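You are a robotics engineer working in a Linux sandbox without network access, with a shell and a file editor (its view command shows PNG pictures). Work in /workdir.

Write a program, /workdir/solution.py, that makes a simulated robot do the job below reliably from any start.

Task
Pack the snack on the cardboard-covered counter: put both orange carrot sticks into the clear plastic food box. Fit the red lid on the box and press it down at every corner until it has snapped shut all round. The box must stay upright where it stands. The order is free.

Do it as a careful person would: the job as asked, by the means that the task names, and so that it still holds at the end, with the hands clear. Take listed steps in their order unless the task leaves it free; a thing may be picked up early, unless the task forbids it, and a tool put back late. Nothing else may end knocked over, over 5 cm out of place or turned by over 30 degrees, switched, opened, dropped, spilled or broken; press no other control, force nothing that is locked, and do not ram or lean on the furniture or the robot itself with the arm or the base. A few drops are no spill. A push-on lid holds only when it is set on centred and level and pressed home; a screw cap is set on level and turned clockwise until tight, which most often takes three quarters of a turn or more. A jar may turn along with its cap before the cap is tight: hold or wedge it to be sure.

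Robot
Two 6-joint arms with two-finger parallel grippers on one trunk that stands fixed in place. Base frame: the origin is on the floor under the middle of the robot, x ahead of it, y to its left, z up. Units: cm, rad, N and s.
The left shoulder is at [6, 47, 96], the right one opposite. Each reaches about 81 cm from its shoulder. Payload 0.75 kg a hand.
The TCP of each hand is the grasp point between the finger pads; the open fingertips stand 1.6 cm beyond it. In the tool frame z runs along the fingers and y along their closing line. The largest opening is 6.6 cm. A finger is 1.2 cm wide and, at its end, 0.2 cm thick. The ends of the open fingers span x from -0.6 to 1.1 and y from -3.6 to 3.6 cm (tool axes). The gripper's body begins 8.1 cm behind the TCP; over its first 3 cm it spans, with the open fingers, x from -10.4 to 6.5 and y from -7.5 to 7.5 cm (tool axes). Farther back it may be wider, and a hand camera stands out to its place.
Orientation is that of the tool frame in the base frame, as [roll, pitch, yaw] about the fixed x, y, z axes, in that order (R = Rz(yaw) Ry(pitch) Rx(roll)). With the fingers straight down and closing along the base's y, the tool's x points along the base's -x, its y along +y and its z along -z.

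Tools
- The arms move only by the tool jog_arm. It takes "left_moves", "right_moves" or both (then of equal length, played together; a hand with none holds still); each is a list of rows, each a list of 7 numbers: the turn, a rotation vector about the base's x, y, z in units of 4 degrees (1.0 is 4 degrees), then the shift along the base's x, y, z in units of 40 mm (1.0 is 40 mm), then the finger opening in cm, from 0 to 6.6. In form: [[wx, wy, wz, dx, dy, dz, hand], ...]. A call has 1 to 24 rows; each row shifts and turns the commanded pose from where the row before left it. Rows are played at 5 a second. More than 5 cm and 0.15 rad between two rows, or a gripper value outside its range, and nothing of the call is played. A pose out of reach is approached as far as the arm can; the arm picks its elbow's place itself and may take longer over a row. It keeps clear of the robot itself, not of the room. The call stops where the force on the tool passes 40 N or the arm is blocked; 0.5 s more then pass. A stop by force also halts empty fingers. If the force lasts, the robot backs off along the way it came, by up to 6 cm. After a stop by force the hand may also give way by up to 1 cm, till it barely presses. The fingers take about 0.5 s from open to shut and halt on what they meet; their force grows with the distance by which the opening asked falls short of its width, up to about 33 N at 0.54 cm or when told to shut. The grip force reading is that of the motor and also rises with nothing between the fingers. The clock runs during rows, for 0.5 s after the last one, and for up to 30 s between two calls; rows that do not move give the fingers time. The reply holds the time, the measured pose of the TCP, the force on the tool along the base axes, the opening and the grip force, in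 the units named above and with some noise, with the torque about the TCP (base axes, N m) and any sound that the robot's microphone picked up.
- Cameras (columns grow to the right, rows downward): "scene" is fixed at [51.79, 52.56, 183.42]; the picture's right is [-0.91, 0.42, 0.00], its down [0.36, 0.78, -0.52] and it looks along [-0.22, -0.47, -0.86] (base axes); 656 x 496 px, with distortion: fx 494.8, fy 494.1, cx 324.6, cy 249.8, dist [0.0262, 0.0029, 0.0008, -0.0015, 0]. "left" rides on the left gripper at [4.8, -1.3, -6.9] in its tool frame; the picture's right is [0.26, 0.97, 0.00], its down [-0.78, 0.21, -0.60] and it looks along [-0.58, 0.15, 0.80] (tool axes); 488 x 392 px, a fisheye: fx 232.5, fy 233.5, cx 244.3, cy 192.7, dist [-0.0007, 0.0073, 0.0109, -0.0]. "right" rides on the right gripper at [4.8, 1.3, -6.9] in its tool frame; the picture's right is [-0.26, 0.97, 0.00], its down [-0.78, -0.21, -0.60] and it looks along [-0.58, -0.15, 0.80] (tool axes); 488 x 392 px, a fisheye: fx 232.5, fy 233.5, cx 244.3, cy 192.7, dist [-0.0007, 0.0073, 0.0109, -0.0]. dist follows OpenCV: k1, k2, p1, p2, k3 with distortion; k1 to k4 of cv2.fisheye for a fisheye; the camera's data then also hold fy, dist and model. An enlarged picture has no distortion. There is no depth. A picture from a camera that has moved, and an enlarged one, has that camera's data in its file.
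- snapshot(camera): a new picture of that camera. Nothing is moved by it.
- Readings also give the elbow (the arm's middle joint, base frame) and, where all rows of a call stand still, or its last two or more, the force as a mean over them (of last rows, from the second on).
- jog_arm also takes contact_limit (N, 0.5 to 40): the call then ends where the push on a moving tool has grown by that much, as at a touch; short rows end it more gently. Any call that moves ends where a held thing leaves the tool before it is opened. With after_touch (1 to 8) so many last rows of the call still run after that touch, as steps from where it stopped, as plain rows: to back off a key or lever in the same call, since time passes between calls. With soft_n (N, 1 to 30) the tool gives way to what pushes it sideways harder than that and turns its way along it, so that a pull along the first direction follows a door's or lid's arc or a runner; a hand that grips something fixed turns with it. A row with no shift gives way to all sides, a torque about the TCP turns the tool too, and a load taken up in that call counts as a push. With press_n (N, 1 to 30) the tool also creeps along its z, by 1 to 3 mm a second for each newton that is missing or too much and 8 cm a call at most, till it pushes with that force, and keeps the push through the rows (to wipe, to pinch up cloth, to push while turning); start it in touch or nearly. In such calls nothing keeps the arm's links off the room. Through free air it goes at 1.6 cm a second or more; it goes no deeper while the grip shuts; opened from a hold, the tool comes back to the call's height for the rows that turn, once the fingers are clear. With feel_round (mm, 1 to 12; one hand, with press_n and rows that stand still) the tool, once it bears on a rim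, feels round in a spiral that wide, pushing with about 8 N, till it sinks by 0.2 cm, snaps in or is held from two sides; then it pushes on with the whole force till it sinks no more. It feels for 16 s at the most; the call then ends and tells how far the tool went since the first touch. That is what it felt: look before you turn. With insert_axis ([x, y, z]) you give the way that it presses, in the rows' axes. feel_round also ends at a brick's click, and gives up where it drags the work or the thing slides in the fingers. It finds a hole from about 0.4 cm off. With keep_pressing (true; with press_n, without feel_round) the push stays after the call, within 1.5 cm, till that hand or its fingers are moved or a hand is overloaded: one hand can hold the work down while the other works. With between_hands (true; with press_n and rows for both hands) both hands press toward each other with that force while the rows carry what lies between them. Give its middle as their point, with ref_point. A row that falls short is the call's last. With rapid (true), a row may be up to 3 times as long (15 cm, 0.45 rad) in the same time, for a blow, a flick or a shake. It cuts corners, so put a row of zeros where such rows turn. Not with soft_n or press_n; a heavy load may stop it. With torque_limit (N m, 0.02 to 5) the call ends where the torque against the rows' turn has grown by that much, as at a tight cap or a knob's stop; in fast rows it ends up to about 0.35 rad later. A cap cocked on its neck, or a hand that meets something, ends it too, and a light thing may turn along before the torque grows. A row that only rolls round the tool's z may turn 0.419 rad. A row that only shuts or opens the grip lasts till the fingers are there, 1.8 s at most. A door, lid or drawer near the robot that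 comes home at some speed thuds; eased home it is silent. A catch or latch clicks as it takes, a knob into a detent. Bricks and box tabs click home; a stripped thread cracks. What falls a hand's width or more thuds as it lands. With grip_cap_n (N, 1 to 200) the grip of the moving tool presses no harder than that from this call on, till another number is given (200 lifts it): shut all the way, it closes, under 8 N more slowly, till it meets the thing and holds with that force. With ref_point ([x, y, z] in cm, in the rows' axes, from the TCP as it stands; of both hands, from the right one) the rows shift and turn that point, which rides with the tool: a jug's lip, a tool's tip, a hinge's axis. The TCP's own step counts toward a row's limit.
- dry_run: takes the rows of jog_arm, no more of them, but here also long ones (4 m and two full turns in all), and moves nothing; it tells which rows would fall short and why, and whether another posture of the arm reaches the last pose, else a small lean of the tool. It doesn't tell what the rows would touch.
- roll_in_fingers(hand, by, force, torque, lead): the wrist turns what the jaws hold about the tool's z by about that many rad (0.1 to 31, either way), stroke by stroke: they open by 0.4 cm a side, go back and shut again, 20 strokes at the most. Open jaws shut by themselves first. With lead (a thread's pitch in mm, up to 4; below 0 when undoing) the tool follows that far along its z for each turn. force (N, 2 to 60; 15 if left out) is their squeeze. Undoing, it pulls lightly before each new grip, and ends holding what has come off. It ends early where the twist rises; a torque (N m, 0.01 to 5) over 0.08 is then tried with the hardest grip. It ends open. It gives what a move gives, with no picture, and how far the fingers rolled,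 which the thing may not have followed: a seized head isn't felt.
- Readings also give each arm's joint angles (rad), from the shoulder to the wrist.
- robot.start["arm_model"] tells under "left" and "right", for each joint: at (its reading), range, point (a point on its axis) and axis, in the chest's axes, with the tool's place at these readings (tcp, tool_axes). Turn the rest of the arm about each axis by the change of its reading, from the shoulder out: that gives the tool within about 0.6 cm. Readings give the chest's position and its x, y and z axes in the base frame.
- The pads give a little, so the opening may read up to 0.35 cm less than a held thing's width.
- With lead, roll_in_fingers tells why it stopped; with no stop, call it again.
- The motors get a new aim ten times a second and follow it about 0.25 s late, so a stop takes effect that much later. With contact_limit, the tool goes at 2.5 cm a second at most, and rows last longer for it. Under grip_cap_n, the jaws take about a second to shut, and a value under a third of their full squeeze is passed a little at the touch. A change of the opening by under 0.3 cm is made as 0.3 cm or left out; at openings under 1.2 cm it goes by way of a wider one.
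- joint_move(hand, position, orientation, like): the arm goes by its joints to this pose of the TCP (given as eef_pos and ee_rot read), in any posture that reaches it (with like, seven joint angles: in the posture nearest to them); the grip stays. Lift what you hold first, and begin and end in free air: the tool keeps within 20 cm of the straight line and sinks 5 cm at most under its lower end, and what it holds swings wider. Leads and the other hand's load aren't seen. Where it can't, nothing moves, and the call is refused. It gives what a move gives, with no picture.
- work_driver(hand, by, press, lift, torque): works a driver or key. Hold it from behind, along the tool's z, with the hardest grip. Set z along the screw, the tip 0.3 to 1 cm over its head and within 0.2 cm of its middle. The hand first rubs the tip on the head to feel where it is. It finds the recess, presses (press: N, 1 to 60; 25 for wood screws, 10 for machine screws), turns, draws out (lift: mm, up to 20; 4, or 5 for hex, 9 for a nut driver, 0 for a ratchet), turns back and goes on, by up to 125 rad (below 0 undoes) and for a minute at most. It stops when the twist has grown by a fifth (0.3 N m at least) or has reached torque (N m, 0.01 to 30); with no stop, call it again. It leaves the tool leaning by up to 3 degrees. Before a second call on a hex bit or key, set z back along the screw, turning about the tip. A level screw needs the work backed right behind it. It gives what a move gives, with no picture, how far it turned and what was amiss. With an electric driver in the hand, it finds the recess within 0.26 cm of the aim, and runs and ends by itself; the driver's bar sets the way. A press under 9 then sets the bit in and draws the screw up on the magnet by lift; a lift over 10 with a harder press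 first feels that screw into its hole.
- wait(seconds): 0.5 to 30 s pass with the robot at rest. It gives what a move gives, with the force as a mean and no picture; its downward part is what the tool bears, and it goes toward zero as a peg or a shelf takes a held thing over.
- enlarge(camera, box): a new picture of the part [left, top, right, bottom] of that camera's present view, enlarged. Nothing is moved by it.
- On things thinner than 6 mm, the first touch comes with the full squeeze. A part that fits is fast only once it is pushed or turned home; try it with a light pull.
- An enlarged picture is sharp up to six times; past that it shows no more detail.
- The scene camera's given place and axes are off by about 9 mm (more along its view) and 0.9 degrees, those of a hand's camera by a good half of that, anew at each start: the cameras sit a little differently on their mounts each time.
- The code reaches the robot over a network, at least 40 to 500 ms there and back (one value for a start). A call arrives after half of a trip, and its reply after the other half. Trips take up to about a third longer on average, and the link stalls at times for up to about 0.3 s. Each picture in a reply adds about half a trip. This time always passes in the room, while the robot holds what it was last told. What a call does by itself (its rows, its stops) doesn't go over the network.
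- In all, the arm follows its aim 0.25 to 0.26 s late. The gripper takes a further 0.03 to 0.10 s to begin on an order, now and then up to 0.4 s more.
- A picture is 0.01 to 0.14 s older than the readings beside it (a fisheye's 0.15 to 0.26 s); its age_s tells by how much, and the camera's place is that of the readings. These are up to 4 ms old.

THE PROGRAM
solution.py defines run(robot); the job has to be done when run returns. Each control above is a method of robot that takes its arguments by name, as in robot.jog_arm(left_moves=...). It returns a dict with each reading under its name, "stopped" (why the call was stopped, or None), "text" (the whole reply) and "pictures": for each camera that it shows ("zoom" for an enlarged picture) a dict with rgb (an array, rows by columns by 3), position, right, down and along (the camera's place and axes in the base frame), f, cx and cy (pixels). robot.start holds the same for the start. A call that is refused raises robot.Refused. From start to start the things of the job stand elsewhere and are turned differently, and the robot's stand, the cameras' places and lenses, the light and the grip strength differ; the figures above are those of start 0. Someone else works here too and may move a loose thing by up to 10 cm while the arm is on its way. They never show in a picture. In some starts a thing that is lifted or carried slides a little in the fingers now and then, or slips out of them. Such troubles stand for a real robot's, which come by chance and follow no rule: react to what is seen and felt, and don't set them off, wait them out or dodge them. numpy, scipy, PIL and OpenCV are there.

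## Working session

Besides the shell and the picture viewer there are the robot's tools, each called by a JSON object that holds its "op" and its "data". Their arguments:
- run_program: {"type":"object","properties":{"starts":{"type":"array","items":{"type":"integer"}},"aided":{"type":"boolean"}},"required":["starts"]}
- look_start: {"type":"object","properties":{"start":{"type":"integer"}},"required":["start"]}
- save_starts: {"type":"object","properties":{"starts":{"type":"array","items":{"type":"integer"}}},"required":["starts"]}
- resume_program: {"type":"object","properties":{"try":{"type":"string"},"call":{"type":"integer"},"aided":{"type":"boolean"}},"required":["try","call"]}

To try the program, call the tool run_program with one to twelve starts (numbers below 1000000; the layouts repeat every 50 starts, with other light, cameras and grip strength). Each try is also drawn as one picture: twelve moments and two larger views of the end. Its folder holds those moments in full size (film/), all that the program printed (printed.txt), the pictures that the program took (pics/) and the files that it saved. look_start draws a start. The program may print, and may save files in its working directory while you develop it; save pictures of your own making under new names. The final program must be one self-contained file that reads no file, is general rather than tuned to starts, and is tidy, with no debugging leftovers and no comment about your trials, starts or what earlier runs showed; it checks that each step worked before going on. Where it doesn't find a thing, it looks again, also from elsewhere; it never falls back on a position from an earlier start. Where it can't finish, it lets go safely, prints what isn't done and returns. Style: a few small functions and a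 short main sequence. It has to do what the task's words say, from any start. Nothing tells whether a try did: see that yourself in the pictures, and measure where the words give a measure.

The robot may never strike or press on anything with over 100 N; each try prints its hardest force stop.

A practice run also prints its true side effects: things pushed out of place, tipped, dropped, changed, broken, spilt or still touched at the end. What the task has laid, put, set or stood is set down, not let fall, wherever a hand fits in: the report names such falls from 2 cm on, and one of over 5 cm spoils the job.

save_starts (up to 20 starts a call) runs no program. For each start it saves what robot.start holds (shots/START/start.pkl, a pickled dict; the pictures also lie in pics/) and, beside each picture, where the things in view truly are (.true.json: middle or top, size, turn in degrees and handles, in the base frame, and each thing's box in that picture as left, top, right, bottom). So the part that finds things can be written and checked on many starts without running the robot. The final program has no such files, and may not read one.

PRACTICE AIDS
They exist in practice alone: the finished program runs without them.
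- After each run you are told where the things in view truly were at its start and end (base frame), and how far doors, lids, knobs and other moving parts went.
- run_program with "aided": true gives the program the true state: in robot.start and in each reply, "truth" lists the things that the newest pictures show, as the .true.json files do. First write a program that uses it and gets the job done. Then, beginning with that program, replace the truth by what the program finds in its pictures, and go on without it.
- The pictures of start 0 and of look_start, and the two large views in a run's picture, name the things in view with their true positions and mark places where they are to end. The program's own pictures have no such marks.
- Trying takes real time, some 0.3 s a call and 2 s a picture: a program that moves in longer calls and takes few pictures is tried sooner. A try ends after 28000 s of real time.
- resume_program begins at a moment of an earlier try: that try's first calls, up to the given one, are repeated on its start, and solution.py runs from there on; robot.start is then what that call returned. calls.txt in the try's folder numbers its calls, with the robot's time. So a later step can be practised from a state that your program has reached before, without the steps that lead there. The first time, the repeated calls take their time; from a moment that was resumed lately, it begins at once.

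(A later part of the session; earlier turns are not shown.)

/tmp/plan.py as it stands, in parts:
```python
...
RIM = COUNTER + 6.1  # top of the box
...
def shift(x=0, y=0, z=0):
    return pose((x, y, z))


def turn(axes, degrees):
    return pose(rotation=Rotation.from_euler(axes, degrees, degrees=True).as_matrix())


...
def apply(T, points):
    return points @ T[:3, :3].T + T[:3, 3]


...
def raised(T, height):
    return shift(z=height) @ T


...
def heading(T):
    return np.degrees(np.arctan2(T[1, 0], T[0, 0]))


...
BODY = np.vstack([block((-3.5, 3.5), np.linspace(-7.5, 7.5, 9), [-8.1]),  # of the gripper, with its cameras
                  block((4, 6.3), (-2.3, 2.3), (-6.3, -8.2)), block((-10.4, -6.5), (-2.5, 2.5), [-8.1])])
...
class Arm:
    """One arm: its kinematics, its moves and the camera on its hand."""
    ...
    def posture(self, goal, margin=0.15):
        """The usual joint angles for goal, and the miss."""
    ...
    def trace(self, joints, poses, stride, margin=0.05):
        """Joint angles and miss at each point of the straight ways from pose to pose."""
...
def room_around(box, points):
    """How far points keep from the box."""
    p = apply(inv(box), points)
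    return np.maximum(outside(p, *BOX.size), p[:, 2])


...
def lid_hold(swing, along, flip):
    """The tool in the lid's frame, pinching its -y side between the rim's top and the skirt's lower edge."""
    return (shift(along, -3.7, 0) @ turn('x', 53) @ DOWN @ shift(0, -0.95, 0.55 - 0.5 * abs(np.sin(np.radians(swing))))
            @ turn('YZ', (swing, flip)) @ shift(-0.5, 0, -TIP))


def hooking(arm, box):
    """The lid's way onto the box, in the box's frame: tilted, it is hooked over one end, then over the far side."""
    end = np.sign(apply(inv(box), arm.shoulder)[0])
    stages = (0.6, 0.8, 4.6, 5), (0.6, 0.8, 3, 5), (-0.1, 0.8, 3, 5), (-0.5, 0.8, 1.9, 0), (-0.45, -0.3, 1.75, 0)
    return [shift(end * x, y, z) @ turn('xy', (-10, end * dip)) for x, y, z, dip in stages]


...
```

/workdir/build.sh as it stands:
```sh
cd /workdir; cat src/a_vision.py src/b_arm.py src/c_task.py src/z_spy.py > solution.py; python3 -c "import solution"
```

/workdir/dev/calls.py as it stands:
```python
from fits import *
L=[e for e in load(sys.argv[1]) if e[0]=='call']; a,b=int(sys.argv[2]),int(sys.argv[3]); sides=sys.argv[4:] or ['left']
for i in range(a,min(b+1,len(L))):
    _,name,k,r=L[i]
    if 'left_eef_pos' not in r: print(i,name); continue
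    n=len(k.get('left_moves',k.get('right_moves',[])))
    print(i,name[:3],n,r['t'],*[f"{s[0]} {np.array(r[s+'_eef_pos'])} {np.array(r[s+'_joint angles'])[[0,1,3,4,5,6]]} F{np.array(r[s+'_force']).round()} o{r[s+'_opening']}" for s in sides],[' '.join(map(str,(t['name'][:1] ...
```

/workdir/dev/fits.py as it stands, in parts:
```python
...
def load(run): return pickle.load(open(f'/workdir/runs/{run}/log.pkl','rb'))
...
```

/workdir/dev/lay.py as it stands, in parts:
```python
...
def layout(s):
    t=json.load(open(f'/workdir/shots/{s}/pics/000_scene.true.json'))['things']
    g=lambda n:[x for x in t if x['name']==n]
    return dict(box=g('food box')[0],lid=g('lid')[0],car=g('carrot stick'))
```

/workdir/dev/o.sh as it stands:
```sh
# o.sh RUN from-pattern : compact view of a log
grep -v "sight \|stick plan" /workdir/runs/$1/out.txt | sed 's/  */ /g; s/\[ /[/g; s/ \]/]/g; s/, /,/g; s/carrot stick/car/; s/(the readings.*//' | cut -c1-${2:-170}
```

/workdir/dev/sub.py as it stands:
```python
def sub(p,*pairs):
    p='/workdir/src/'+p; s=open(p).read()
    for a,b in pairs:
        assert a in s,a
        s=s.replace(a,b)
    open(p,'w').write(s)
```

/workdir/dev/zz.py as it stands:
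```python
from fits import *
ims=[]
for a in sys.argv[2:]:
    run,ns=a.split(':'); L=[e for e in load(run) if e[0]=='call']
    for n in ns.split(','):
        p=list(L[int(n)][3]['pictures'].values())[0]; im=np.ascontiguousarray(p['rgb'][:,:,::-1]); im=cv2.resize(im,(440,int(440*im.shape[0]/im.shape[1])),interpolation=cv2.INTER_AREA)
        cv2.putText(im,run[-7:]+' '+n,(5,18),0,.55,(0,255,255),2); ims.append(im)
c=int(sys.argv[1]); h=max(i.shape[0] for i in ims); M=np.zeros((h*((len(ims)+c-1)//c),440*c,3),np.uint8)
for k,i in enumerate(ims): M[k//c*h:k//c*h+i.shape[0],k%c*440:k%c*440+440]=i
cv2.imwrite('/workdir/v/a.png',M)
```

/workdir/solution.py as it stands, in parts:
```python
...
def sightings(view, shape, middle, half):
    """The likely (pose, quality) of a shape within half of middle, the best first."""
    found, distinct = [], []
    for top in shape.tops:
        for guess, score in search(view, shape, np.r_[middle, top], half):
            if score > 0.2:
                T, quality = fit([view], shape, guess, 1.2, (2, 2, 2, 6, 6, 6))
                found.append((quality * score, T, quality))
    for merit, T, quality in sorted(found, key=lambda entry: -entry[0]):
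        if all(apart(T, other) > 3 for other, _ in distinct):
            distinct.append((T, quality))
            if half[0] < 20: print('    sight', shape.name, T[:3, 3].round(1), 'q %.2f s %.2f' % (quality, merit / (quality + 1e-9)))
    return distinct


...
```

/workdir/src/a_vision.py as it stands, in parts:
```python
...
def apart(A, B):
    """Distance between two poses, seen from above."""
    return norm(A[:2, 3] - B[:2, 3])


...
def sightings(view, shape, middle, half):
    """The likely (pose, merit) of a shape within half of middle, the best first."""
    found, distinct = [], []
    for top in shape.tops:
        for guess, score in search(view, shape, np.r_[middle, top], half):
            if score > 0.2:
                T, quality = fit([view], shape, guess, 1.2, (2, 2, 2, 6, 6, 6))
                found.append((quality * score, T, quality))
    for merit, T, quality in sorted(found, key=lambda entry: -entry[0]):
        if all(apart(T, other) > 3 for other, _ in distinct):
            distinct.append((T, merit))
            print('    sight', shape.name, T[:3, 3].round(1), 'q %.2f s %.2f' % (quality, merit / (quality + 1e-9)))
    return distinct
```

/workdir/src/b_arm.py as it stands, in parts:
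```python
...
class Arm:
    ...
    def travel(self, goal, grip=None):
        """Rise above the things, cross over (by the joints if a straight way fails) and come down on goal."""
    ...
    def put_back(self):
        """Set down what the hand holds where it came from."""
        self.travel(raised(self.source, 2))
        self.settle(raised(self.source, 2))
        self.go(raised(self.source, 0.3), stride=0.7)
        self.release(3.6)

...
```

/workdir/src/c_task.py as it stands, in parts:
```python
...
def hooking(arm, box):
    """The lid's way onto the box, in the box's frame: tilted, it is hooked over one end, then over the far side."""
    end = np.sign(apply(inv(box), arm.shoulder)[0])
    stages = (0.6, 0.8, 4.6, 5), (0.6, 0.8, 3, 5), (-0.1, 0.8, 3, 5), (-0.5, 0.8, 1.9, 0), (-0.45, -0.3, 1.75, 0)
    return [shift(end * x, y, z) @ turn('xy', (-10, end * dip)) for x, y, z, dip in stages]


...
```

```bash
cd /workdir/dev; sh o.sh 019_start2 | sed -n '/lid plan/,$p' | grep -v "pressed" | head -34 | cut -c1-140; python3 calls.py 019_start2 198 207 right | sed 's/  */ /g' | cut -c1-170; sh o.sh 019_start13 | sed -n '/lid plan/,$p' | grep -v "pressed\|close lid" | head -24 | cut -c1-140
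```

```text
 lid plan 0 0 180 [180,180]
 close lid [35.97 -25.94 94.47 -0.1 -1.69 -86.33] 0.90 [(36.0,-27.0,93.3,-90.0,0)]
 close lid [36.03 -26.03 94.52 -0.4 -1.72 -86.06] 0.80 [(36.0,-27.0,93.3,-90.0,0)]
 close lid [36.03 -26.05 94.51 -0.57 -1.9 -86.17] 0.76 [(36.0,-27.0,93.3,-90.0,0)]
 gripped 1.93 [(36.1,-27.0,93.4,-90.0,1)]
 held lid [-2.4 0.26 0.22 7.67 -16.93 -18.56] 0.35 1.56 [(36.3,-26.9,94.8,-90.0,30)]
! the lid is not held properly 202 352.9
 >> 205 358.8 ['stopped in row 1 (right hand): the held thing left the tool; the commanded pose is now the measured one']
! the right arm was stopped: stopped in row 1 (right hand): the held thing left the tool; the commanded pose is now the measured one
find lid [33.12 -27.19 94.34 0. 0. 92.33] right 207 364.3
 found [31.89 -26.91 94.22 0. 0. 93.95] [(31.9,-26.7,93.3,-88.0,0)] skew [-0.22 1.41 -0.09]
 lid plan 0 0 180 [180,180]
 close lid [31.85 -25.59 94.52 -0.41 -0.79 -85.05] 0.89 [(31.9,-26.7,93.3,-88.0,0)]
 close lid [31.91 -25.7 94.52 -0.59 -0.83 -84.57] 0.79 [(31.9,-26.7,93.3,-88.0,0)]
 close lid [31.9 -25.73 94.53 -0.67 -0.94 -84.62] 0.78 [(31.9,-26.7,93.3,-88.0,0)]
 gripped 1.95 [(32.2,-26.6,93.4,-88.0,1)]
 held lid [-0. 0.09 0.04 -2.51 -0.28 -0.64] 0.64 1.93 [(31.9,-26.6,97.1,-88.0,3)]
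 see [0.71 -0.67 4.48 -13.66 6.19 -1.69] 0.94 true [-0.58 0.91 4.3] -2 tilt 15 237
 box [0. -0.02 0. -0.05 0.03 -0.47] 0.61
 goal [0.6 0.8 4.6 -10. 5. 0.]
 see [0.46 0.86 4.58 -10.21 4.84 0.23] 0.93 true [-0.38 -0.68 4.4] 0 tilt 11 242
 goal [0.6 0.8 3. -10. 5. 0.]
 see [0.8 0.94 2.67 -10.01 4.31 -0.18] 0.97 true [-0.67 -0.74 2.5] -1 tilt 11 247
 see [0.5 0.75 2.91 -10.02 4.99 0.15] 0.93 true [-0.4 -0.59 2.7] 0 tilt 11 252
 goal [-0.1 0.8 3. -10. 5. 0.]
 see [-0.03 0.88 3.05 -9.99 4.99 0.11] 0.94 true [-0.06 -0.73 2.9] 0 tilt 11 255
 goal [-0.5 0.8 1.9 -10. 0. 0.]
 see [-0.5 0.83 1.92 -9.98 -0.31 -0.12] 0.91 true [0.13 -0.69 1.7] -1 tilt 10 258
 goal [-0.45 -0.3 1.75 -10. 0. 0.]
 see [-0.49 -0.3 1.68 -9.95 0.14 -0.26] 0.90 true [0.04 -0.2 1.5] 0 tilt 10 261
 see [-0.43 -1.52 1.07 0.18 0.12 -0.6] 0.98 true [0.1 0.02 0.9] 0 tilt 0 264
 close lid [45.79 -7.71 98.47 0.78 -1.08 -99.94] 0.69 [(45.8,-7.7,97.6,-102.0,0)]
 >> 281 468.9 ['heard: snap']
 close lid [45.49 -7.84 98.19 0.95 -1.51 -100.03] 0.80 [(45.7,-7.8,97.4,-102.0,0)]
198 jog 2 349.0 r [ 30.93 -25.8 94.34] [ 1.16 -0.19 2.51 -1.32 0.84 0.49] F[-1. -7. 3.] o3.18 ['f 47.1 -8.5 94.5 79 0', 'l 36.0 -27.0 93.3 -90 0'] 
199 jog 3 350.4 r [ 30.9 -25.79 94.35] [ 1.17 -0.19 2.51 -1.32 0.85 0.49] F[-0. -6. 1.] o1.93 ['f 47.1 -8.5 94.5 79 0', 'l 36.1 -27.0 93.4 -90 1'] 
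200 jog 4 351.8 r [ 30.85 -25.88 98.34] [ 1.16 -0.3 2.44 -1.18 0.9 0.26] F[ 1. -1. -11.] o1.57 ['f 47.1 -8.5 94.5 79 0', 'l 36.3 -26.9 94.7 -90 30'] 
201 wai 0 352.9 r [ 30.85 -25.87 98.4 ] [ 1.16 -0.3 2.44 -1.18 0.9 0.26] F[ 2. -1. -10.] o1.56 ['f 47.1 -8.5 94.5 79 0', 'l 36.3 -26.9 94.7 -90 30'] 
202 snapshot
203 jog 14 356.7 r [ 30.89 -25.81 98.55] [ 1.16 -0.3 2.44 -1.18 0.9 0.26] F[ 2. 2. -8.] o1.56 ['f 47.1 -8.5 94.5 79 0', 'l 36.3 -26.8 94.9 -90 30'] 
204 jog 3 357.9 r [ 30.92 -25.78 103.17] [ 1.16 -0.38 2.33 -1.05 0.99 0.05] F[ 1. 0. -9.] o0.53 ['f 47.1 -8.5 94.5 79 0', 'l 31.9 -26.7 93.4 -88 1'] 
205 jog 4 358.8 r [ 30.92 -25.77 103.26] [ 1.16 -0.38 2.33 -1.05 0.99 0.04] F[ 0. -2. -2.] o0.0 ['f 47.1 -8.5 94.5 79 0', 'l 31.9 -26.7 93.3 -88 0'] stopped in row 1 (rig
206 jog 24 364.3 r [ 20.02 -46.84 113.97] [-0.01 -0.85 1.98 0.01 1.73 0.01] F[ -6. 4. -14.] o6.6 ['f 47.1 -8.5 94.5 79 0', 'l 31.9 -26.7 93.3 -88 0'] 
207 snapshot
 lid plan 0 0 0 [180,180]
 gripped 1.94 [(41.0,-27.0,93.3,-90.0,0)]
 held lid [0.04 0.03 -0.02 -1.11 -0.09 0.01] 0.54 1.93 [(40.8,-27.3,96.8,-90.0,1)]
 see [0.54 -0.28 5.94 -9.03 -2.57 -0.65] 0.85 true [-0.89 -2.4 5.7] 14 tilt 10 218
 box [0.03 -0.41 0. -0.01 -0. 0.02] 0.15
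! the box is no longer where it was 218 420.9
find lid [40.69 -28.52 94.06 0. 0. 97.06] right 230 447.6
 found [40.02 -27.15 94.04 0. 0. 96.12] [(40.5,-26.4,93.3,-84.0,0)] skew [-0.58 1.63 0.03]
 lid plan 0 0 0 [180,180]
 gripped 1.94 [(40.5,-26.3,93.4,-83.0,2)]
 held lid [-0.04 0. 0.64 10.75 0.42 -0.51] 0.56 1.88 [(40.5,-26.0,97.2,-80.0,0)]
 see [-0.17 0.2 5.83 -8.58 -4.2 -0.7] 0.90 true [-0.1 0.17 5.7] -1 tilt 10 273
 box [-0.01 0.04 -0.01 0.04 -0.02 0.21] 0.71
 goal [-0.6 0.8 4.6 -10. -5. -0.]
 see [-0.62 0.92 4.47 -9.9 -4.89 -0.33] 0.88 true [-0.52 0.86 4.4] 0 tilt 11 278
 goal [-0.6 0.8 3. -10. -5. -0.]
 see [-0.59 0.82 2.99 -9.78 -4.94 -0.03] 0.88 true [-0.46 0.77 2.9] 0 tilt 11 283
 goal [0.1 0.8 3. -10. -5. -0.]
 see [0.12 0.86 2.99 -10.37 -4.81 0.24] 0.88 true [-0.02 0.81 2.8] 0 tilt 12 286
 goal [0.5 0.8 1.9 -10. 0. 0.]
 see [0.69 0.91 2.25 -9.52 -0.03 0.31] 0.86 true [0.12 0.77 2.1] 0 tilt 10 289
 goal [0.45 -0.3 1.75 -10. 0. 0.]
 see [0.46 -0.32 1.63 -9.95 0.14 -0.05] 0.97 true [0.03 0.14 1.5] 0 tilt 10 292
 see [0.45 -0.65 1.03 0.51 0.11 -0.06] 0.99 true [0. -0. 0.9] 0 tilt 0 295
```

```bash
cd /workdir; cat > dev/t31.py <<'EOF'
import sys,pickle,time; sys.path[:0]=['/tmp','/workdir/dev']
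from plan import *; from lay import layout
np.set_printoptions(precision=2,suppress=True,linewidth=220)
class R: start=pickle.load(open('/workdir/shots/0/start.pkl','rb'))
arm=Arm(R,'right'); print(arm.limits.T)
def tp(t,top): return shift(*t['centre'][:2],top)@turn('z',t['yaw'])
for s in (1,9,12,13,22,37):
    l=layout(s); box=tp(l['box'],RIM); lid=tp(l['lid'],94.2)@turn('z',0)
    print(s,box[:2,3],heading(box).round()%180,lid[:2,3])
    if (lid@lid_hold(0,0,0))[0,2]<0: lid=lid@turn('z',180)
    for e in (0,180):
        hold=lid_hold(0,0,180); end=box@turn('z',e); over=end@hooking(arm,end)[0]@hold
        tools=[lid@hold@shift(z=-5),lid@hold,raised(lid@hold,9),raised(over,3),over,end@hold]
        if max(map(arm.stretch,tools))>62: continue
        keep=arm.limits.copy(); arm.limits[5]=-9,9
        path,m=arm.trace(arm.posture(tools[0])[0],tools,4,.15); path=np.array(path); arm.limits=keep
        print('   ',e,'str %.1f'%max(map(arm.stretch,tools)),'miss %.1f'%max(m),path.min(0),path.max(0),'room %.1f'%min(room_around(box,apply(T,BODY)).min() for T in tools))
EOF
python3 dev/t31.py | sed 's/  */ /g'
```

```text
[[-3.05 -1.82 0.6 -3.05 0.05 -3.05]
 [ 3.05 1.22 3.11 3.05 2.2 3.05]]
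1 [41.2 -4.4] 11.0 [ 36. -27.]
 180 str 50.1 miss 0.0 [ 0.51 -0.39 1.39 -1.28 0.4 -3.31] [1.33 0.39 2.5 1.03 1.17 0.51] room 5.5
9 [37.8 2.3] 20.0 [ 36. -22.]
 0 str 53.6 miss 0.0 [ 0.65 -0.24 1.17 -1.23 0.4 -3.24] [1.38 0.52 2.35 1. 1.24 0.51] room 5.5
12 [35.2 5. ] 26.0 [ 31. -17.]
 0 str 55.0 miss 0.0 [ 0.71 -0.17 1.06 -1.11 0.42 -3.22] [1.57 0.58 2.21 0.98 1.3 0.55] room 5.5
13 [47.5 -9.7] 160.0 [ 41. -27.]
 0 str 46.4 miss 0.0 [ 0.48 -0.29 1.6 -1.37 0.44 -3.15] [1.12 0.21 2.44 1.16 0.88 0.45] room 5.5
22 [43.9 -2.2] 45.0 [ 41. -22.]
37 [40.6 -1.1] 34.0 [ 36. -22.]
 180 str 57.4 miss 0.0 [ 0.55 -0.27 0.85 -1.23 0.36 -3.3 ] [1.38 0.72 2.35 0.93 1.58 0.51] room 5.5
```

```bash
cd /workdir/dev; python3 calls.py 019_start2 259 264 right | sed 's/  */ /g' | cut -c1-170; for s in 20 8; do sh o.sh 019_start$s | sed -n '/lid plan/,$p' | grep -v "pressed\|close lid\|goal" | head -14 | cut -c1-140; done; python3 zz.py 2 019_start2:261,264
```

```text
259 jog 3 437.5 r [42.18 -6. 99.92] [ 1.12 0.48 1.33 -0.93 1.2 -0.01] F[11. 20. -0.] o1.91 ['f 46.9 -7.9 94.5 78 0', 'l 47.1 -7.9 98.2 -102 10'] 
260 jog 2 438.5 r [41.88 -6. 99.93] [ 1.13 0.48 1.33 -0.92 1.21 -0. ] F[11. 20. 0.] o1.91 ['f 46.6 -7.9 94.5 78 0', 'l 46.8 -7.9 98.2 -102 10'] 
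261 enlarge
262 jog 3 440.2 r [ 41.78 -6.07 100.67] [ 1.13 0.47 1.34 -0.93 1.21 -0.01] F[5. 6. 0.] o4.29 ['f 46.2 -7.8 95.0 79 7', 'l 46.3 -7.8 98.5 -101 2'] 
263 jog 7 442.2 r [ 37.89 -5.34 102.88] [ 1.21 0.43 1.32 -0.9 1.32 -0.02] F[-1. -3. -9.] o4.31 ['f 45.8 -7.8 94.5 78 0', 'l 45.8 -7.7 97.6 -102 0'] 
264 enlarge
 lid plan 28 0 180 [180,180]
 gripped 1.96 [(36.1,-22.1,93.4,-90.0,2)]
 held lid [-0.1 0.14 -0.08 -3.18 0.48 0.22] 0.60 1.92 [(36.0,-22.2,96.9,-90.0,4)]
 see [0.79 0.44 4.85 -11.24 7.65 -0.72] 0.94 true [0.65 0.27 4.7] -1 tilt 13 143
 box [-0.04 -0.02 0. -0.07 0.04 -0.06] 0.68
 see [0.57 0.74 4.28 -10.3 4.77 0.01] 0.93 true [0.53 0.67 4.] 0 tilt 11 148
 see [0.71 0.84 3.35 -10.04 5.3 -0.17] 0.86 true [0.62 0.72 3.1] -1 tilt 11 153
 see [0.16 0.82 2.79 -9.89 4.63 -0.01] 0.92 true [0.39 0.7 2.5] 0 tilt 10 156
 see [-0.42 0.8 1.73 -9.72 -0.21 0.17] 0.87 true [-0.1 0.75 1.5] 0 tilt 10 159
 see [-0.45 -0.35 1.7 -10.22 -0.07 -0.33] 0.91 true [-0.02 0.22 1.5] -1 tilt 10 162
 see [-0.48 -0.52 1.11 -0.44 0.46 0.77] 0.98 true [-0.09 -0.05 0.9] 0 tilt 0 165
 >> 181 299.6 ['heard: snap']
! end 221 356.4
 lid plan -10 0 180 [180,0]
 gripped 1.94 [(31.2,-17.0,93.5,-90.0,2)]
 held lid [-0.14 0.16 0.09 -1.97 0.04 0.16] 0.72 1.94 [(31.2,-17.0,97.0,-90.0,2)]
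 see [-1.02 0.82 4.74 -13.32 -3.11 -0.47] 0.86 true [0.91 -0.65 4.6] -1 tilt 14 212
 box [-0.01 -0.02 -0. 0.01 -0.01 -0.07] 0.64
 see [-0.62 0.89 4.46 -9.96 -4.93 0.1] 0.83 true [0.48 -0.79 4.3] 0 tilt 11 215
 see [-0.77 0.94 2.96 -9.96 -4.59 0.] 0.88 true [0.62 -0.93 2.9] 0 tilt 11 220
 see [-0.5 0.72 2.97 -10.08 -4.78 -0.3] 0.91 true [0.34 -0.64 2.9] 0 tilt 11 225
 see [0.17 0.69 3.02 -9.91 -5.13 -0.09] 0.93 true [0.07 -0.64 2.9] 1 tilt 11 228
 see [0.43 0.8 1.89 -10.25 -0.59 0.44] 0.94 true [0.07 -0.78 1.8] 1 tilt 10 231
 see [0.43 -0.22 1.73 -9.86 -0.06 0.21] 0.95 true [0.07 -0.21 1.6] 0 tilt 10 234
 see [0.46 -0.6 0.93 0.03 -0.11 0.1] 0.98 true [0. -0. 0.9] 0 tilt 0 237
 >> 252 544.1 ['heard: snap']
! end 301 630.2
```

View /workdir/v/a.png

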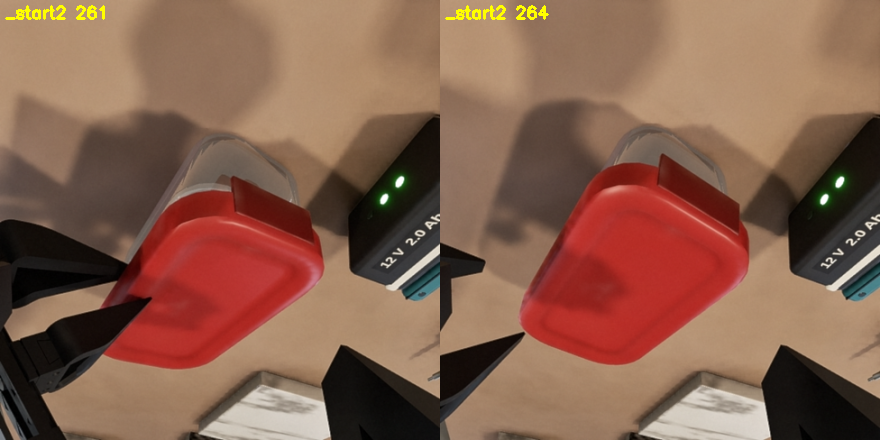

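```bash
cd /workdir/dev; python3 - <<'EOF'
from sub import sub
sub('c_task.py',
('''    stages = (0.6, 0.8, 4.6, 5), (0.6, 0.8, 3, 5), (-0.1, 0.8, 3, 5), (-0.5, 0.8, 1.9, 0), (-0.45, -0.3, 1.75, 0)
    return [shift(end * x, y, z) @ turn('xy', (-10, end * dip)) for x, y, z, dip in stages]
''','''    stages = [(0.6, 0.8, 4.6, 10, 5), (0.6, 0.8, 3, 10, 5), (-0.1, 0.8, 3, 10, 5), (-0.5, 0.8, 2, 10, 0),
              (-0.45, -0.05, 2.15, 13, 0)]
    return [shift(end * x, y, z) @ turn('xy', (-tilt, end * dip)) for x, y, z, tilt, dip in stages]
'''))
sub('b_arm.py',
('''        self.travel(raised(self.source, 2))
''','''        if apart(self.pose, self.source) > 1.5:
            self.travel(raised(self.source, 2))
'''))
sub('a_vision.py',("            print('    sight'","            if half[0] < 20: print('    sight'"))
EOF
cd ..; sh build.sh; for s in 1; do python3 dev/fake.py $s | tail -3; done
```

```text
! sticks seen 2.00 2 101.70000000000068
! end 194 199.39999999999822
 8.875197649002075
```

{"op": "run_program", "data": {"starts": [1,22,13,8,9,26], "aided": true}}

```text
start 1: the program ran to its end; ended at 451 s after 256 calls; force stops 0; side effects: none; picture: runs/020_start1/film.png
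truly, at the start (base frame, cm): carrot stick middle [46.5, 24.6, 92.0], turned -7.0 degrees; food box middle [41.2, -4.4, 94.5], turned -169.0 degrees; carrot stick middle [39.8, 17.6, 92.0], turned 127.0 degrees; lid middle [36.0, -27.0, 93.3], turned -90.0 degrees; battery pack middle [56.9, 1.0, 94.1], turned -90.0 degrees; outer right hinge screw middle [59.7, 13.6, 94.6], slid to 0.0 (shut 0.0, open 1.2); inner right hinge screw middle [59.7, 18.4, 94.6], slid to 0.0 (shut 0.0, open 1.2); right door hinge middle [61.8, 16.0, 93.8], slid to -0.0 (shut 0.0, open 0.8)
truly, at the end (base frame, cm): carrot stick middle [43.1, -5.7, 93.5], turned 21.0 degrees; food box middle [42.4, -4.7, 94.5], turned -169.0 degrees; carrot stick middle [41.7, -6.4, 92.4], turned 9.0 degrees; countertop sample middle [43.0, -68.5, 94.5], turned -90.0 degrees; countertop sample middle [42.9, -68.6, 92.5], turned -93.0 degrees
truly, parts that move: outer right hinge screw slides from 0 (shut) to 12 (open) mm: 0 at the start, 0 to 0 on the way, 0 at the end; inner right hinge screw slides from 0 (shut) to 12 (open) mm: 0 at the start, 0 to 0 on the way, 0 at the end; right door hinge slides from 0 (shut) to 8 (open) mm: -0 at the start, -0 to -0 on the way, -0 at the end; cordless driver trigger slides from 0 (shut) to 8 (open) mm: -0 at the start, -0 to -0 on the way, -0 at the end; driver bit turns from 0 (shut) to 360 (open) degrees: -0 at the start, -0 to -0 on the way, -0 at the end; driver direction switch turns from 0 (shut) to 50 (open) degrees: 0 at the start, 0 to 0 on the way, 0 at the end; left door hinge slides from 0 (shut) to 8 (open) mm: -0 at the start, -0 to -0 on the way, -0 at the end; inner left hinge screw slides from 0 (shut) to 12 (open) mm: 0 at the start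, 0 to 0 on the way, 0 at the end
! sticks seen 0.00 0 31.3
! sticks seen 0.84 1 130.8
! sticks seen 1.35 2 218.3
! the lid does not sit level on the box 161 295.0
! the lid did not sit right 186 336.0
! the lid does not sit level on the box 254 443.5
! Not done: the carrot sticks are in the box, but the lid is not shut.
! end 256 450.8

start 22: the program ran to its end; ended at 437 s after 228 calls; force stops 0; side effects: none; picture: runs/020_start22/film.png
truly, at the start (base frame, cm): carrot stick middle [54.7, 32.1, 92.0], turned 29.0 degrees; food box middle [43.9, -2.2, 94.5], turned 45.0 degrees; carrot stick middle [51.0, 10.6, 92.0], turned -20.0 degrees; lid middle [41.0, -22.0, 93.3], turned -90.0 degrees; battery pack middle [61.9, 6.0, 94.1], turned -90.0 degrees; outer right hinge screw middle [64.7, 18.6, 94.6], slid to 0.0 (shut 0.0, open 1.2); inner right hinge screw middle [64.7, 23.4, 94.6], slid to 0.0 (shut 0.0, open 1.2); right door hinge middle [66.8, 21.0, 93.8], slid to -0.0 (shut 0.0, open 0.8)
truly, at the end (base frame, cm): carrot stick middle [44.1, -3.2, 92.4], turned 44.0 degrees; food box middle [42.6, -1.1, 94.5], turned 47.0 degrees; carrot stick middle [43.1, -1.7, 92.4], turned -131.0 degrees; countertop sample middle [48.0, -63.5, 94.5], turned -90.0 degrees; countertop sample middle [47.9, -63.6, 92.5], turned -93.0 degrees
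truly, parts that move: outer right hinge screw slides from 0 (shut) to 12 (open) mm: 0 at the start, 0 to 0 on the way, 0 at the end; inner right hinge screw slides from 0 (shut) to 12 (open) mm: 0 at the start, 0 to 0 on the way, 0 at the end; right door hinge slides from 0 (shut) to 8 (open) mm: -0 at the start, -0 to -0 on the way, -0 at the end; cordless driver trigger slides from 0 (shut) to 8 (open) mm: -0 at the start, -0 to -0 on the way, -0 at the end; driver bit turns from 0 (shut) to 360 (open) degrees: -0 at the start, -0 to -0 on the way, -0 at the end; left door hinge slides from 0 (shut) to 8 (open) mm: -0 at the start, -0 to -0 on the way, -0 at the end; driver direction switch turns from 0 (shut) to 50 (open) degrees: 0 at the start, 0 to 0 on the way, 0 at the end; inner left hinge screw slides from 0 (shut) to 12 (open) mm: 0 at the start, 0 to 0 on the way, 0 at the end
! sticks seen 0.00 0 31.1
! sticks seen 0.69 1 141.2
! sticks seen 1.41 2 245.5
! end 228 436.4

start 13: the program ran to its end; ended at 583 s after 338 calls; force stops 0; side effects: none; picture: runs/020_start13/film.png
truly, at the start (base frame, cm): carrot stick middle [45.1, 15.4, 92.0], turned 32.0 degrees; food box middle [47.5, -9.7, 94.5], turned -20.0 degrees; carrot stick middle [44.2, 24.9, 92.0], turned 99.0 degrees; lid middle [41.0, -27.0, 93.3], turned -90.0 degrees; battery pack middle [61.9, 1.0, 94.1], turned -90.0 degrees; outer right hinge screw middle [64.7, 13.6, 94.6], slid to 0.0 (shut 0.0, open 1.2); inner right hinge screw middle [64.7, 18.4, 94.6], slid to 0.0 (shut 0.0, open 1.2)
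truly, at the end (base frame, cm): carrot stick middle [48.2, -12.0, 93.5], turned 159.0 degrees; food box middle [48.1, -11.4, 94.5], turned -20.0 degrees; carrot stick middle [48.6, -11.9, 92.4], turned -21.0 degrees; countertop sample middle [48.0, -68.5, 94.5], turned -90.0 degrees; countertop sample middle [47.9, -68.6, 92.5], turned -93.0 degrees
truly, parts that move: outer right hinge screw slides from 0 (shut) to 12 (open) mm: 0 at the start, 0 to 0 on the way, 0 at the end; inner right hinge screw slides from 0 (shut) to 12 (open) mm: 0 at the start, 0 to 0 on the way, 0 at the end; cordless driver trigger slides from 0 (shut) to 8 (open) mm: -0 at the start, -0 to -0 on the way, -0 at the end; driver bit turns from 0 (shut) to 360 (open) degrees: -0 at the start, -0 to -0 on the way, -0 at the end; right door hinge slides from 0 (shut) to 8 (open) mm: -0 at the start, -0 to -0 on the way, -0 at the end; driver direction switch turns from 0 (shut) to 50 (open) degrees: 0 at the start, 0 to 0 on the way, 0 at the end; left door hinge slides from 0 (shut) to 8 (open) mm: -0 at the start, -0 to -0 on the way, -0 at the end; outer left hinge screw slides from 0 (shut) to 12 (open) mm: 0 at the start, 0 to 0 on the way, 0 at the end
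! sticks seen 0.00 0 31.3
! sticks seen 0.00 0 108.3
! sticks seen 0.81 1 182.1
! sticks seen 0.84 1 271.4
! sticks seen 1.07 2 345.0
! the lid does not sit level on the box 241 428.9
! the lid did not sit right 268 471.9
! the right arm was stopped: stopped in row 4 (right hand): the held thing left the tool; the commanded pose is now the measured one
! the lid does not sit level on the box 336 575.4
! Not done: the carrot sticks are in the box, but the lid is not shut.
! end 338 582.8

start 8: the program ran to its end; ended at 482 s after 221 calls; force stops 1, the hardest at 40 N; side effects: none; picture: runs/020_start8/film.png
truly, at the start (base frame, cm): carrot stick middle [43.1, 30.5, 92.0], turned -96.0 degrees; food box middle [37.7, 1.9, 94.5], turned -136.0 degrees; carrot stick middle [26.9, 31.1, 92.0], turned 132.0 degrees; countertop sample middle [38.0, -58.5, 94.5], turned -90.0 degrees; countertop sample middle [38.0, -58.6, 92.5], turned -92.0 degrees; battery pack middle [51.9, 11.0, 94.1], turned -90.0 degrees; countertop sample middle [38.1, -71.1, 94.5], turned -90.0 degrees; outer right hinge screw middle [54.7, 23.6, 94.6], slid to 0.0 (shut 0.0, open 1.2); countertop sample middle [38.1, -71.2, 92.5], turned -87.0 degrees; inner right hinge screw middle [54.7, 28.4, 94.6], slid to 0.0 (shut 0.0, open 1.2); right door hinge middle [56.8, 26.0, 93.8], slid to -0.0 (shut 0.0, open 0.8); lid middle [31.0, -17.0, 93.3], turned -90.0 degrees; quartz offcut middle [62.0, -49.0, 92.5], turned -87.0 degrees; cordless driver trigger middle [63.1, 8.2, 94.1], slid to -0.0 (shut 0.0, open 0.8); countertop sample middle [38.1, -83.3, 94.5], turned -92.0 degrees; cordless driver middle [62.2, 9.3, 94.1], turned -90.0 degrees
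truly, at the end (base frame, cm): carrot stick middle [38.4, 1.6, 92.4], turned -138.0 degrees; food box middle [38.6, 1.6, 94.5], turned -134.0 degrees; carrot stick middle [39.8, 0.5, 92.5], turned 41.0 degrees; countertop sample middle [38.0, -58.5, 94.5], turned -90.0 degrees; countertop sample middle [38.0, -58.6, 92.5], turned -92.0 degrees; countertop sample middle [38.1, -71.1, 94.5], turned -90.0 degrees; countertop sample middle [38.1, -71.2, 92.5], turned -87.0 degrees
truly, parts that move: outer right hinge screw slides from 0 (shut) to 12 (open) mm: 0 at the start, 0 to 0 on the way, 0 at the end; inner right hinge screw slides from 0 (shut) to 12 (open) mm: 0 at the start, 0 to 0 on the way, 0 at the end; right door hinge slides from 0 (shut) to 8 (open) mm: -0 at the start, -0 to -0 on the way, -0 at the end; cordless driver trigger slides from 0 (shut) to 8 (open) mm: -0 at the start, -0 to -0 on the way, -0 at the end; left door hinge slides from 0 (shut) to 8 (open) mm: -0 at the start, -0 to -0 on the way, -0 at the end; driver bit turns from 0 (shut) to 360 (open) degrees: -0 at the start, -0 to -0 on the way, -0 at the end; driver direction switch turns from 0 (shut) to 50 (open) degrees: 0 at the start, 0 to 0 on the way, 0 at the end; inner left hinge screw slides from 0 (shut) to 12 (open) mm: 0 at the start, 0 to 0 on the way, 0 at the end
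! sticks seen 0.00 0 34.5
! sticks seen 0.93 1 121.5
! the left arm was stopped: stopped in row 2 (left hand): the force on the tool passed its limit at 40 N (the readings are from after the stop); the commanded pose is now the measured one 89 193.1
! sticks seen 0.93 1 233.7
! sticks seen 1.87 2 330.4
! the lid does not sit level on the box 208 438.1
! the left arm finds no way to hold the lid 215 461.1
! the left arm finds no way to hold the lid 220 475.4
! Not done: the carrot sticks are in the box, but the lid is not shut.
! end 221 481.7

start 9: the program ran to its end; ended at 347 s after 145 calls; force stops 0; side effects: none; picture: runs/020_start9/film.png
truly, at the start (base frame, cm): carrot stick middle [45.3, 17.6, 92.0], turned -89.0 degrees; food box middle [37.8, 2.3, 94.5], turned 20.0 degrees; carrot stick middle [36.6, 16.6, 92.0], turned -153.0 degrees; lid middle [36.0, -22.0, 93.3], turned -90.0 degrees; battery pack middle [56.9, 6.0, 94.1], turned -90.0 degrees; outer right hinge screw middle [59.7, 18.6, 94.6], slid to 0.0 (shut 0.0, open 1.2); inner right hinge screw middle [59.7, 23.4, 94.6], slid to 0.0 (shut 0.0, open 1.2); right door hinge middle [61.8, 21.0, 93.8], slid to -0.0 (shut 0.0, open 0.8)
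truly, at the end (base frame, cm): carrot stick middle [38.1, 1.5, 92.4], turned 18.0 degrees; food box middle [37.9, 2.2, 94.5], turned 19.0 degrees; carrot stick middle [38.3, 2.0, 93.5], turned -166.0 degrees; countertop sample middle [43.0, -63.5, 94.5], turned -90.0 degrees; countertop sample middle [42.9, -63.6, 92.5], turned -93.0 degrees; lid middle [36.0, -22.0, 93.3], turned -90.0 degrees; countertop sample middle [43.1, -76.1, 94.5], turned -90.0 degrees; countertop sample middle [43.0, -76.2, 92.5], turned -87.0 degrees
truly, parts that move: outer right hinge screw slides from 0 (shut) to 12 (open) mm: 0 at the start, 0 to 0 on the way, 0 at the end; inner right hinge screw slides from 0 (shut) to 12 (open) mm: 0 at the start, 0 to 0 on the way, 0 at the end; right door hinge slides from 0 (shut) to 8 (open) mm: -0 at the start, -0 to -0 on the way, -0 at the end; cordless driver trigger slides from 0 (shut) to 8 (open) mm: -0 at the start, -0 to -0 on the way, -0 at the end; driver bit turns from 0 (shut) to 360 (open) degrees: -0 at the start, -0 to -0 on the way, -0 at the end; driver direction switch turns from 0 (shut) to 50 (open) degrees: 0 at the start, 0 to 0 on the way, 0 at the end; inner left hinge screw slides from 0 (shut) to 12 (open) mm: 0 at the start, 0 to 0 on the way, 0 at the end; left door hinge slides from 0 (shut) to 8 (open) mm: -0 at the start, -0 to -0 on the way, -0 at the end
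! sticks seen 0.00 0 38.5
! sticks seen 0.81 1 131.8
! sticks seen 1.02 2 214.8
! the left camera does not find the box 119 247.8
! the left camera does not find the box 131 291.8
! the left camera does not find the box 143 333.5
! Not done: the carrot sticks are in the box, but the lid is not shut.
! end 145 347.0

start 26: the program ran to its end; ended at 305 s after 132 calls; force stops 0; side effects: none; picture: runs/020_start26/film.png
truly, at the start (base frame, cm): carrot stick middle [36.8, 14.4, 92.0], turned 46.0 degrees; food box middle [44.5, -3.7, 94.5], turned -177.0 degrees; carrot stick middle [39.1, 27.6, 92.0], turned -116.0 degrees; lid middle [36.0, -22.0, 93.3], turned -90.0 degrees; battery pack middle [56.9, 6.0, 94.1], turned -90.0 degrees; outer right hinge screw middle [59.7, 18.6, 94.6], slid to 0.0 (shut 0.0, open 1.2); right door hinge middle [61.8, 21.0, 93.8], slid to -0.0 (shut 0.0, open 0.8)
truly, at the end (base frame, cm): carrot stick middle [42.8, -4.4, 92.5], turned 177.0 degrees; food box middle [44.3, -3.7, 94.5], turned -177.0 degrees; carrot stick middle [43.6, -5.8, 92.4], turned -2.0 degrees; countertop sample middle [43.0, -63.5, 94.5], turned -90.0 degrees; lid middle [36.0, -22.0, 93.3], turned -90.0 degrees; countertop sample middle [42.9, -63.6, 92.5], turned -93.0 degrees; countertop sample middle [43.1, -76.1, 94.5], turned -90.0 degrees
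truly, parts that move: outer right hinge screw slides from 0 (shut) to 12 (open) mm: 0 at the start, 0 to 0 on the way, 0 at the end; right door hinge slides from 0 (shut) to 8 (open) mm: -0 at the start, -0 to -0 on the way, -0 at the end; cordless driver trigger slides from 0 (shut) to 8 (open) mm: -0 at the start, -0 to -0 on the way, -0 at the end; driver bit turns from 0 (shut) to 360 (open) degrees: -0 at the start, -0 to -0 on the way, -0 at the end; inner right hinge screw slides from 0 (shut) to 12 (open) mm: 0 at the start, 0 to 0 on the way, 0 at the end; outer left hinge screw slides from 0 (shut) to 12 (open) mm: 0 at the start, 0 to 0 on the way, 0 at the end; left door hinge slides from 0 (shut) to 8 (open) mm: -0 at the start, -0 to -0 on the way, -0 at the end; inner left hinge screw slides from 0 (shut) to 12 (open) mm: 0 at the start, 0 to 0 on the way, 0 at the end
! sticks seen 0.00 0 32.5
! sticks seen 0.92 1 137.4
! sticks seen 1.86 2 238.2
! the right arm finds no way to hold the lid 115 248.3
! the right arm finds no way to hold the lid 123 272.1
! the right arm finds no way to hold the lid 131 297.8
! Not done: the carrot sticks are in the box, but the lid is not shut.
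! end 132 304.5
```

```bash
cd /workdir; ls; ls runs | tail -20; wc -l src/*.py
```

```text
build.sh
dev
pics
runs
shots
solution.py
src
start0
v
017_start10
017_start2
017_start20
017_start4
018_start10
018_start2
018_start20
018_start4
019_start1
019_start13
019_start2
019_start20
019_start22
019_start8
020_start1
020_start13
020_start22
020_start26
020_start8
020_start9
  278 src/a_vision.py
  281 src/b_arm.py
  296 src/c_task.py
   38 src/z_spy.py
  893 total
```

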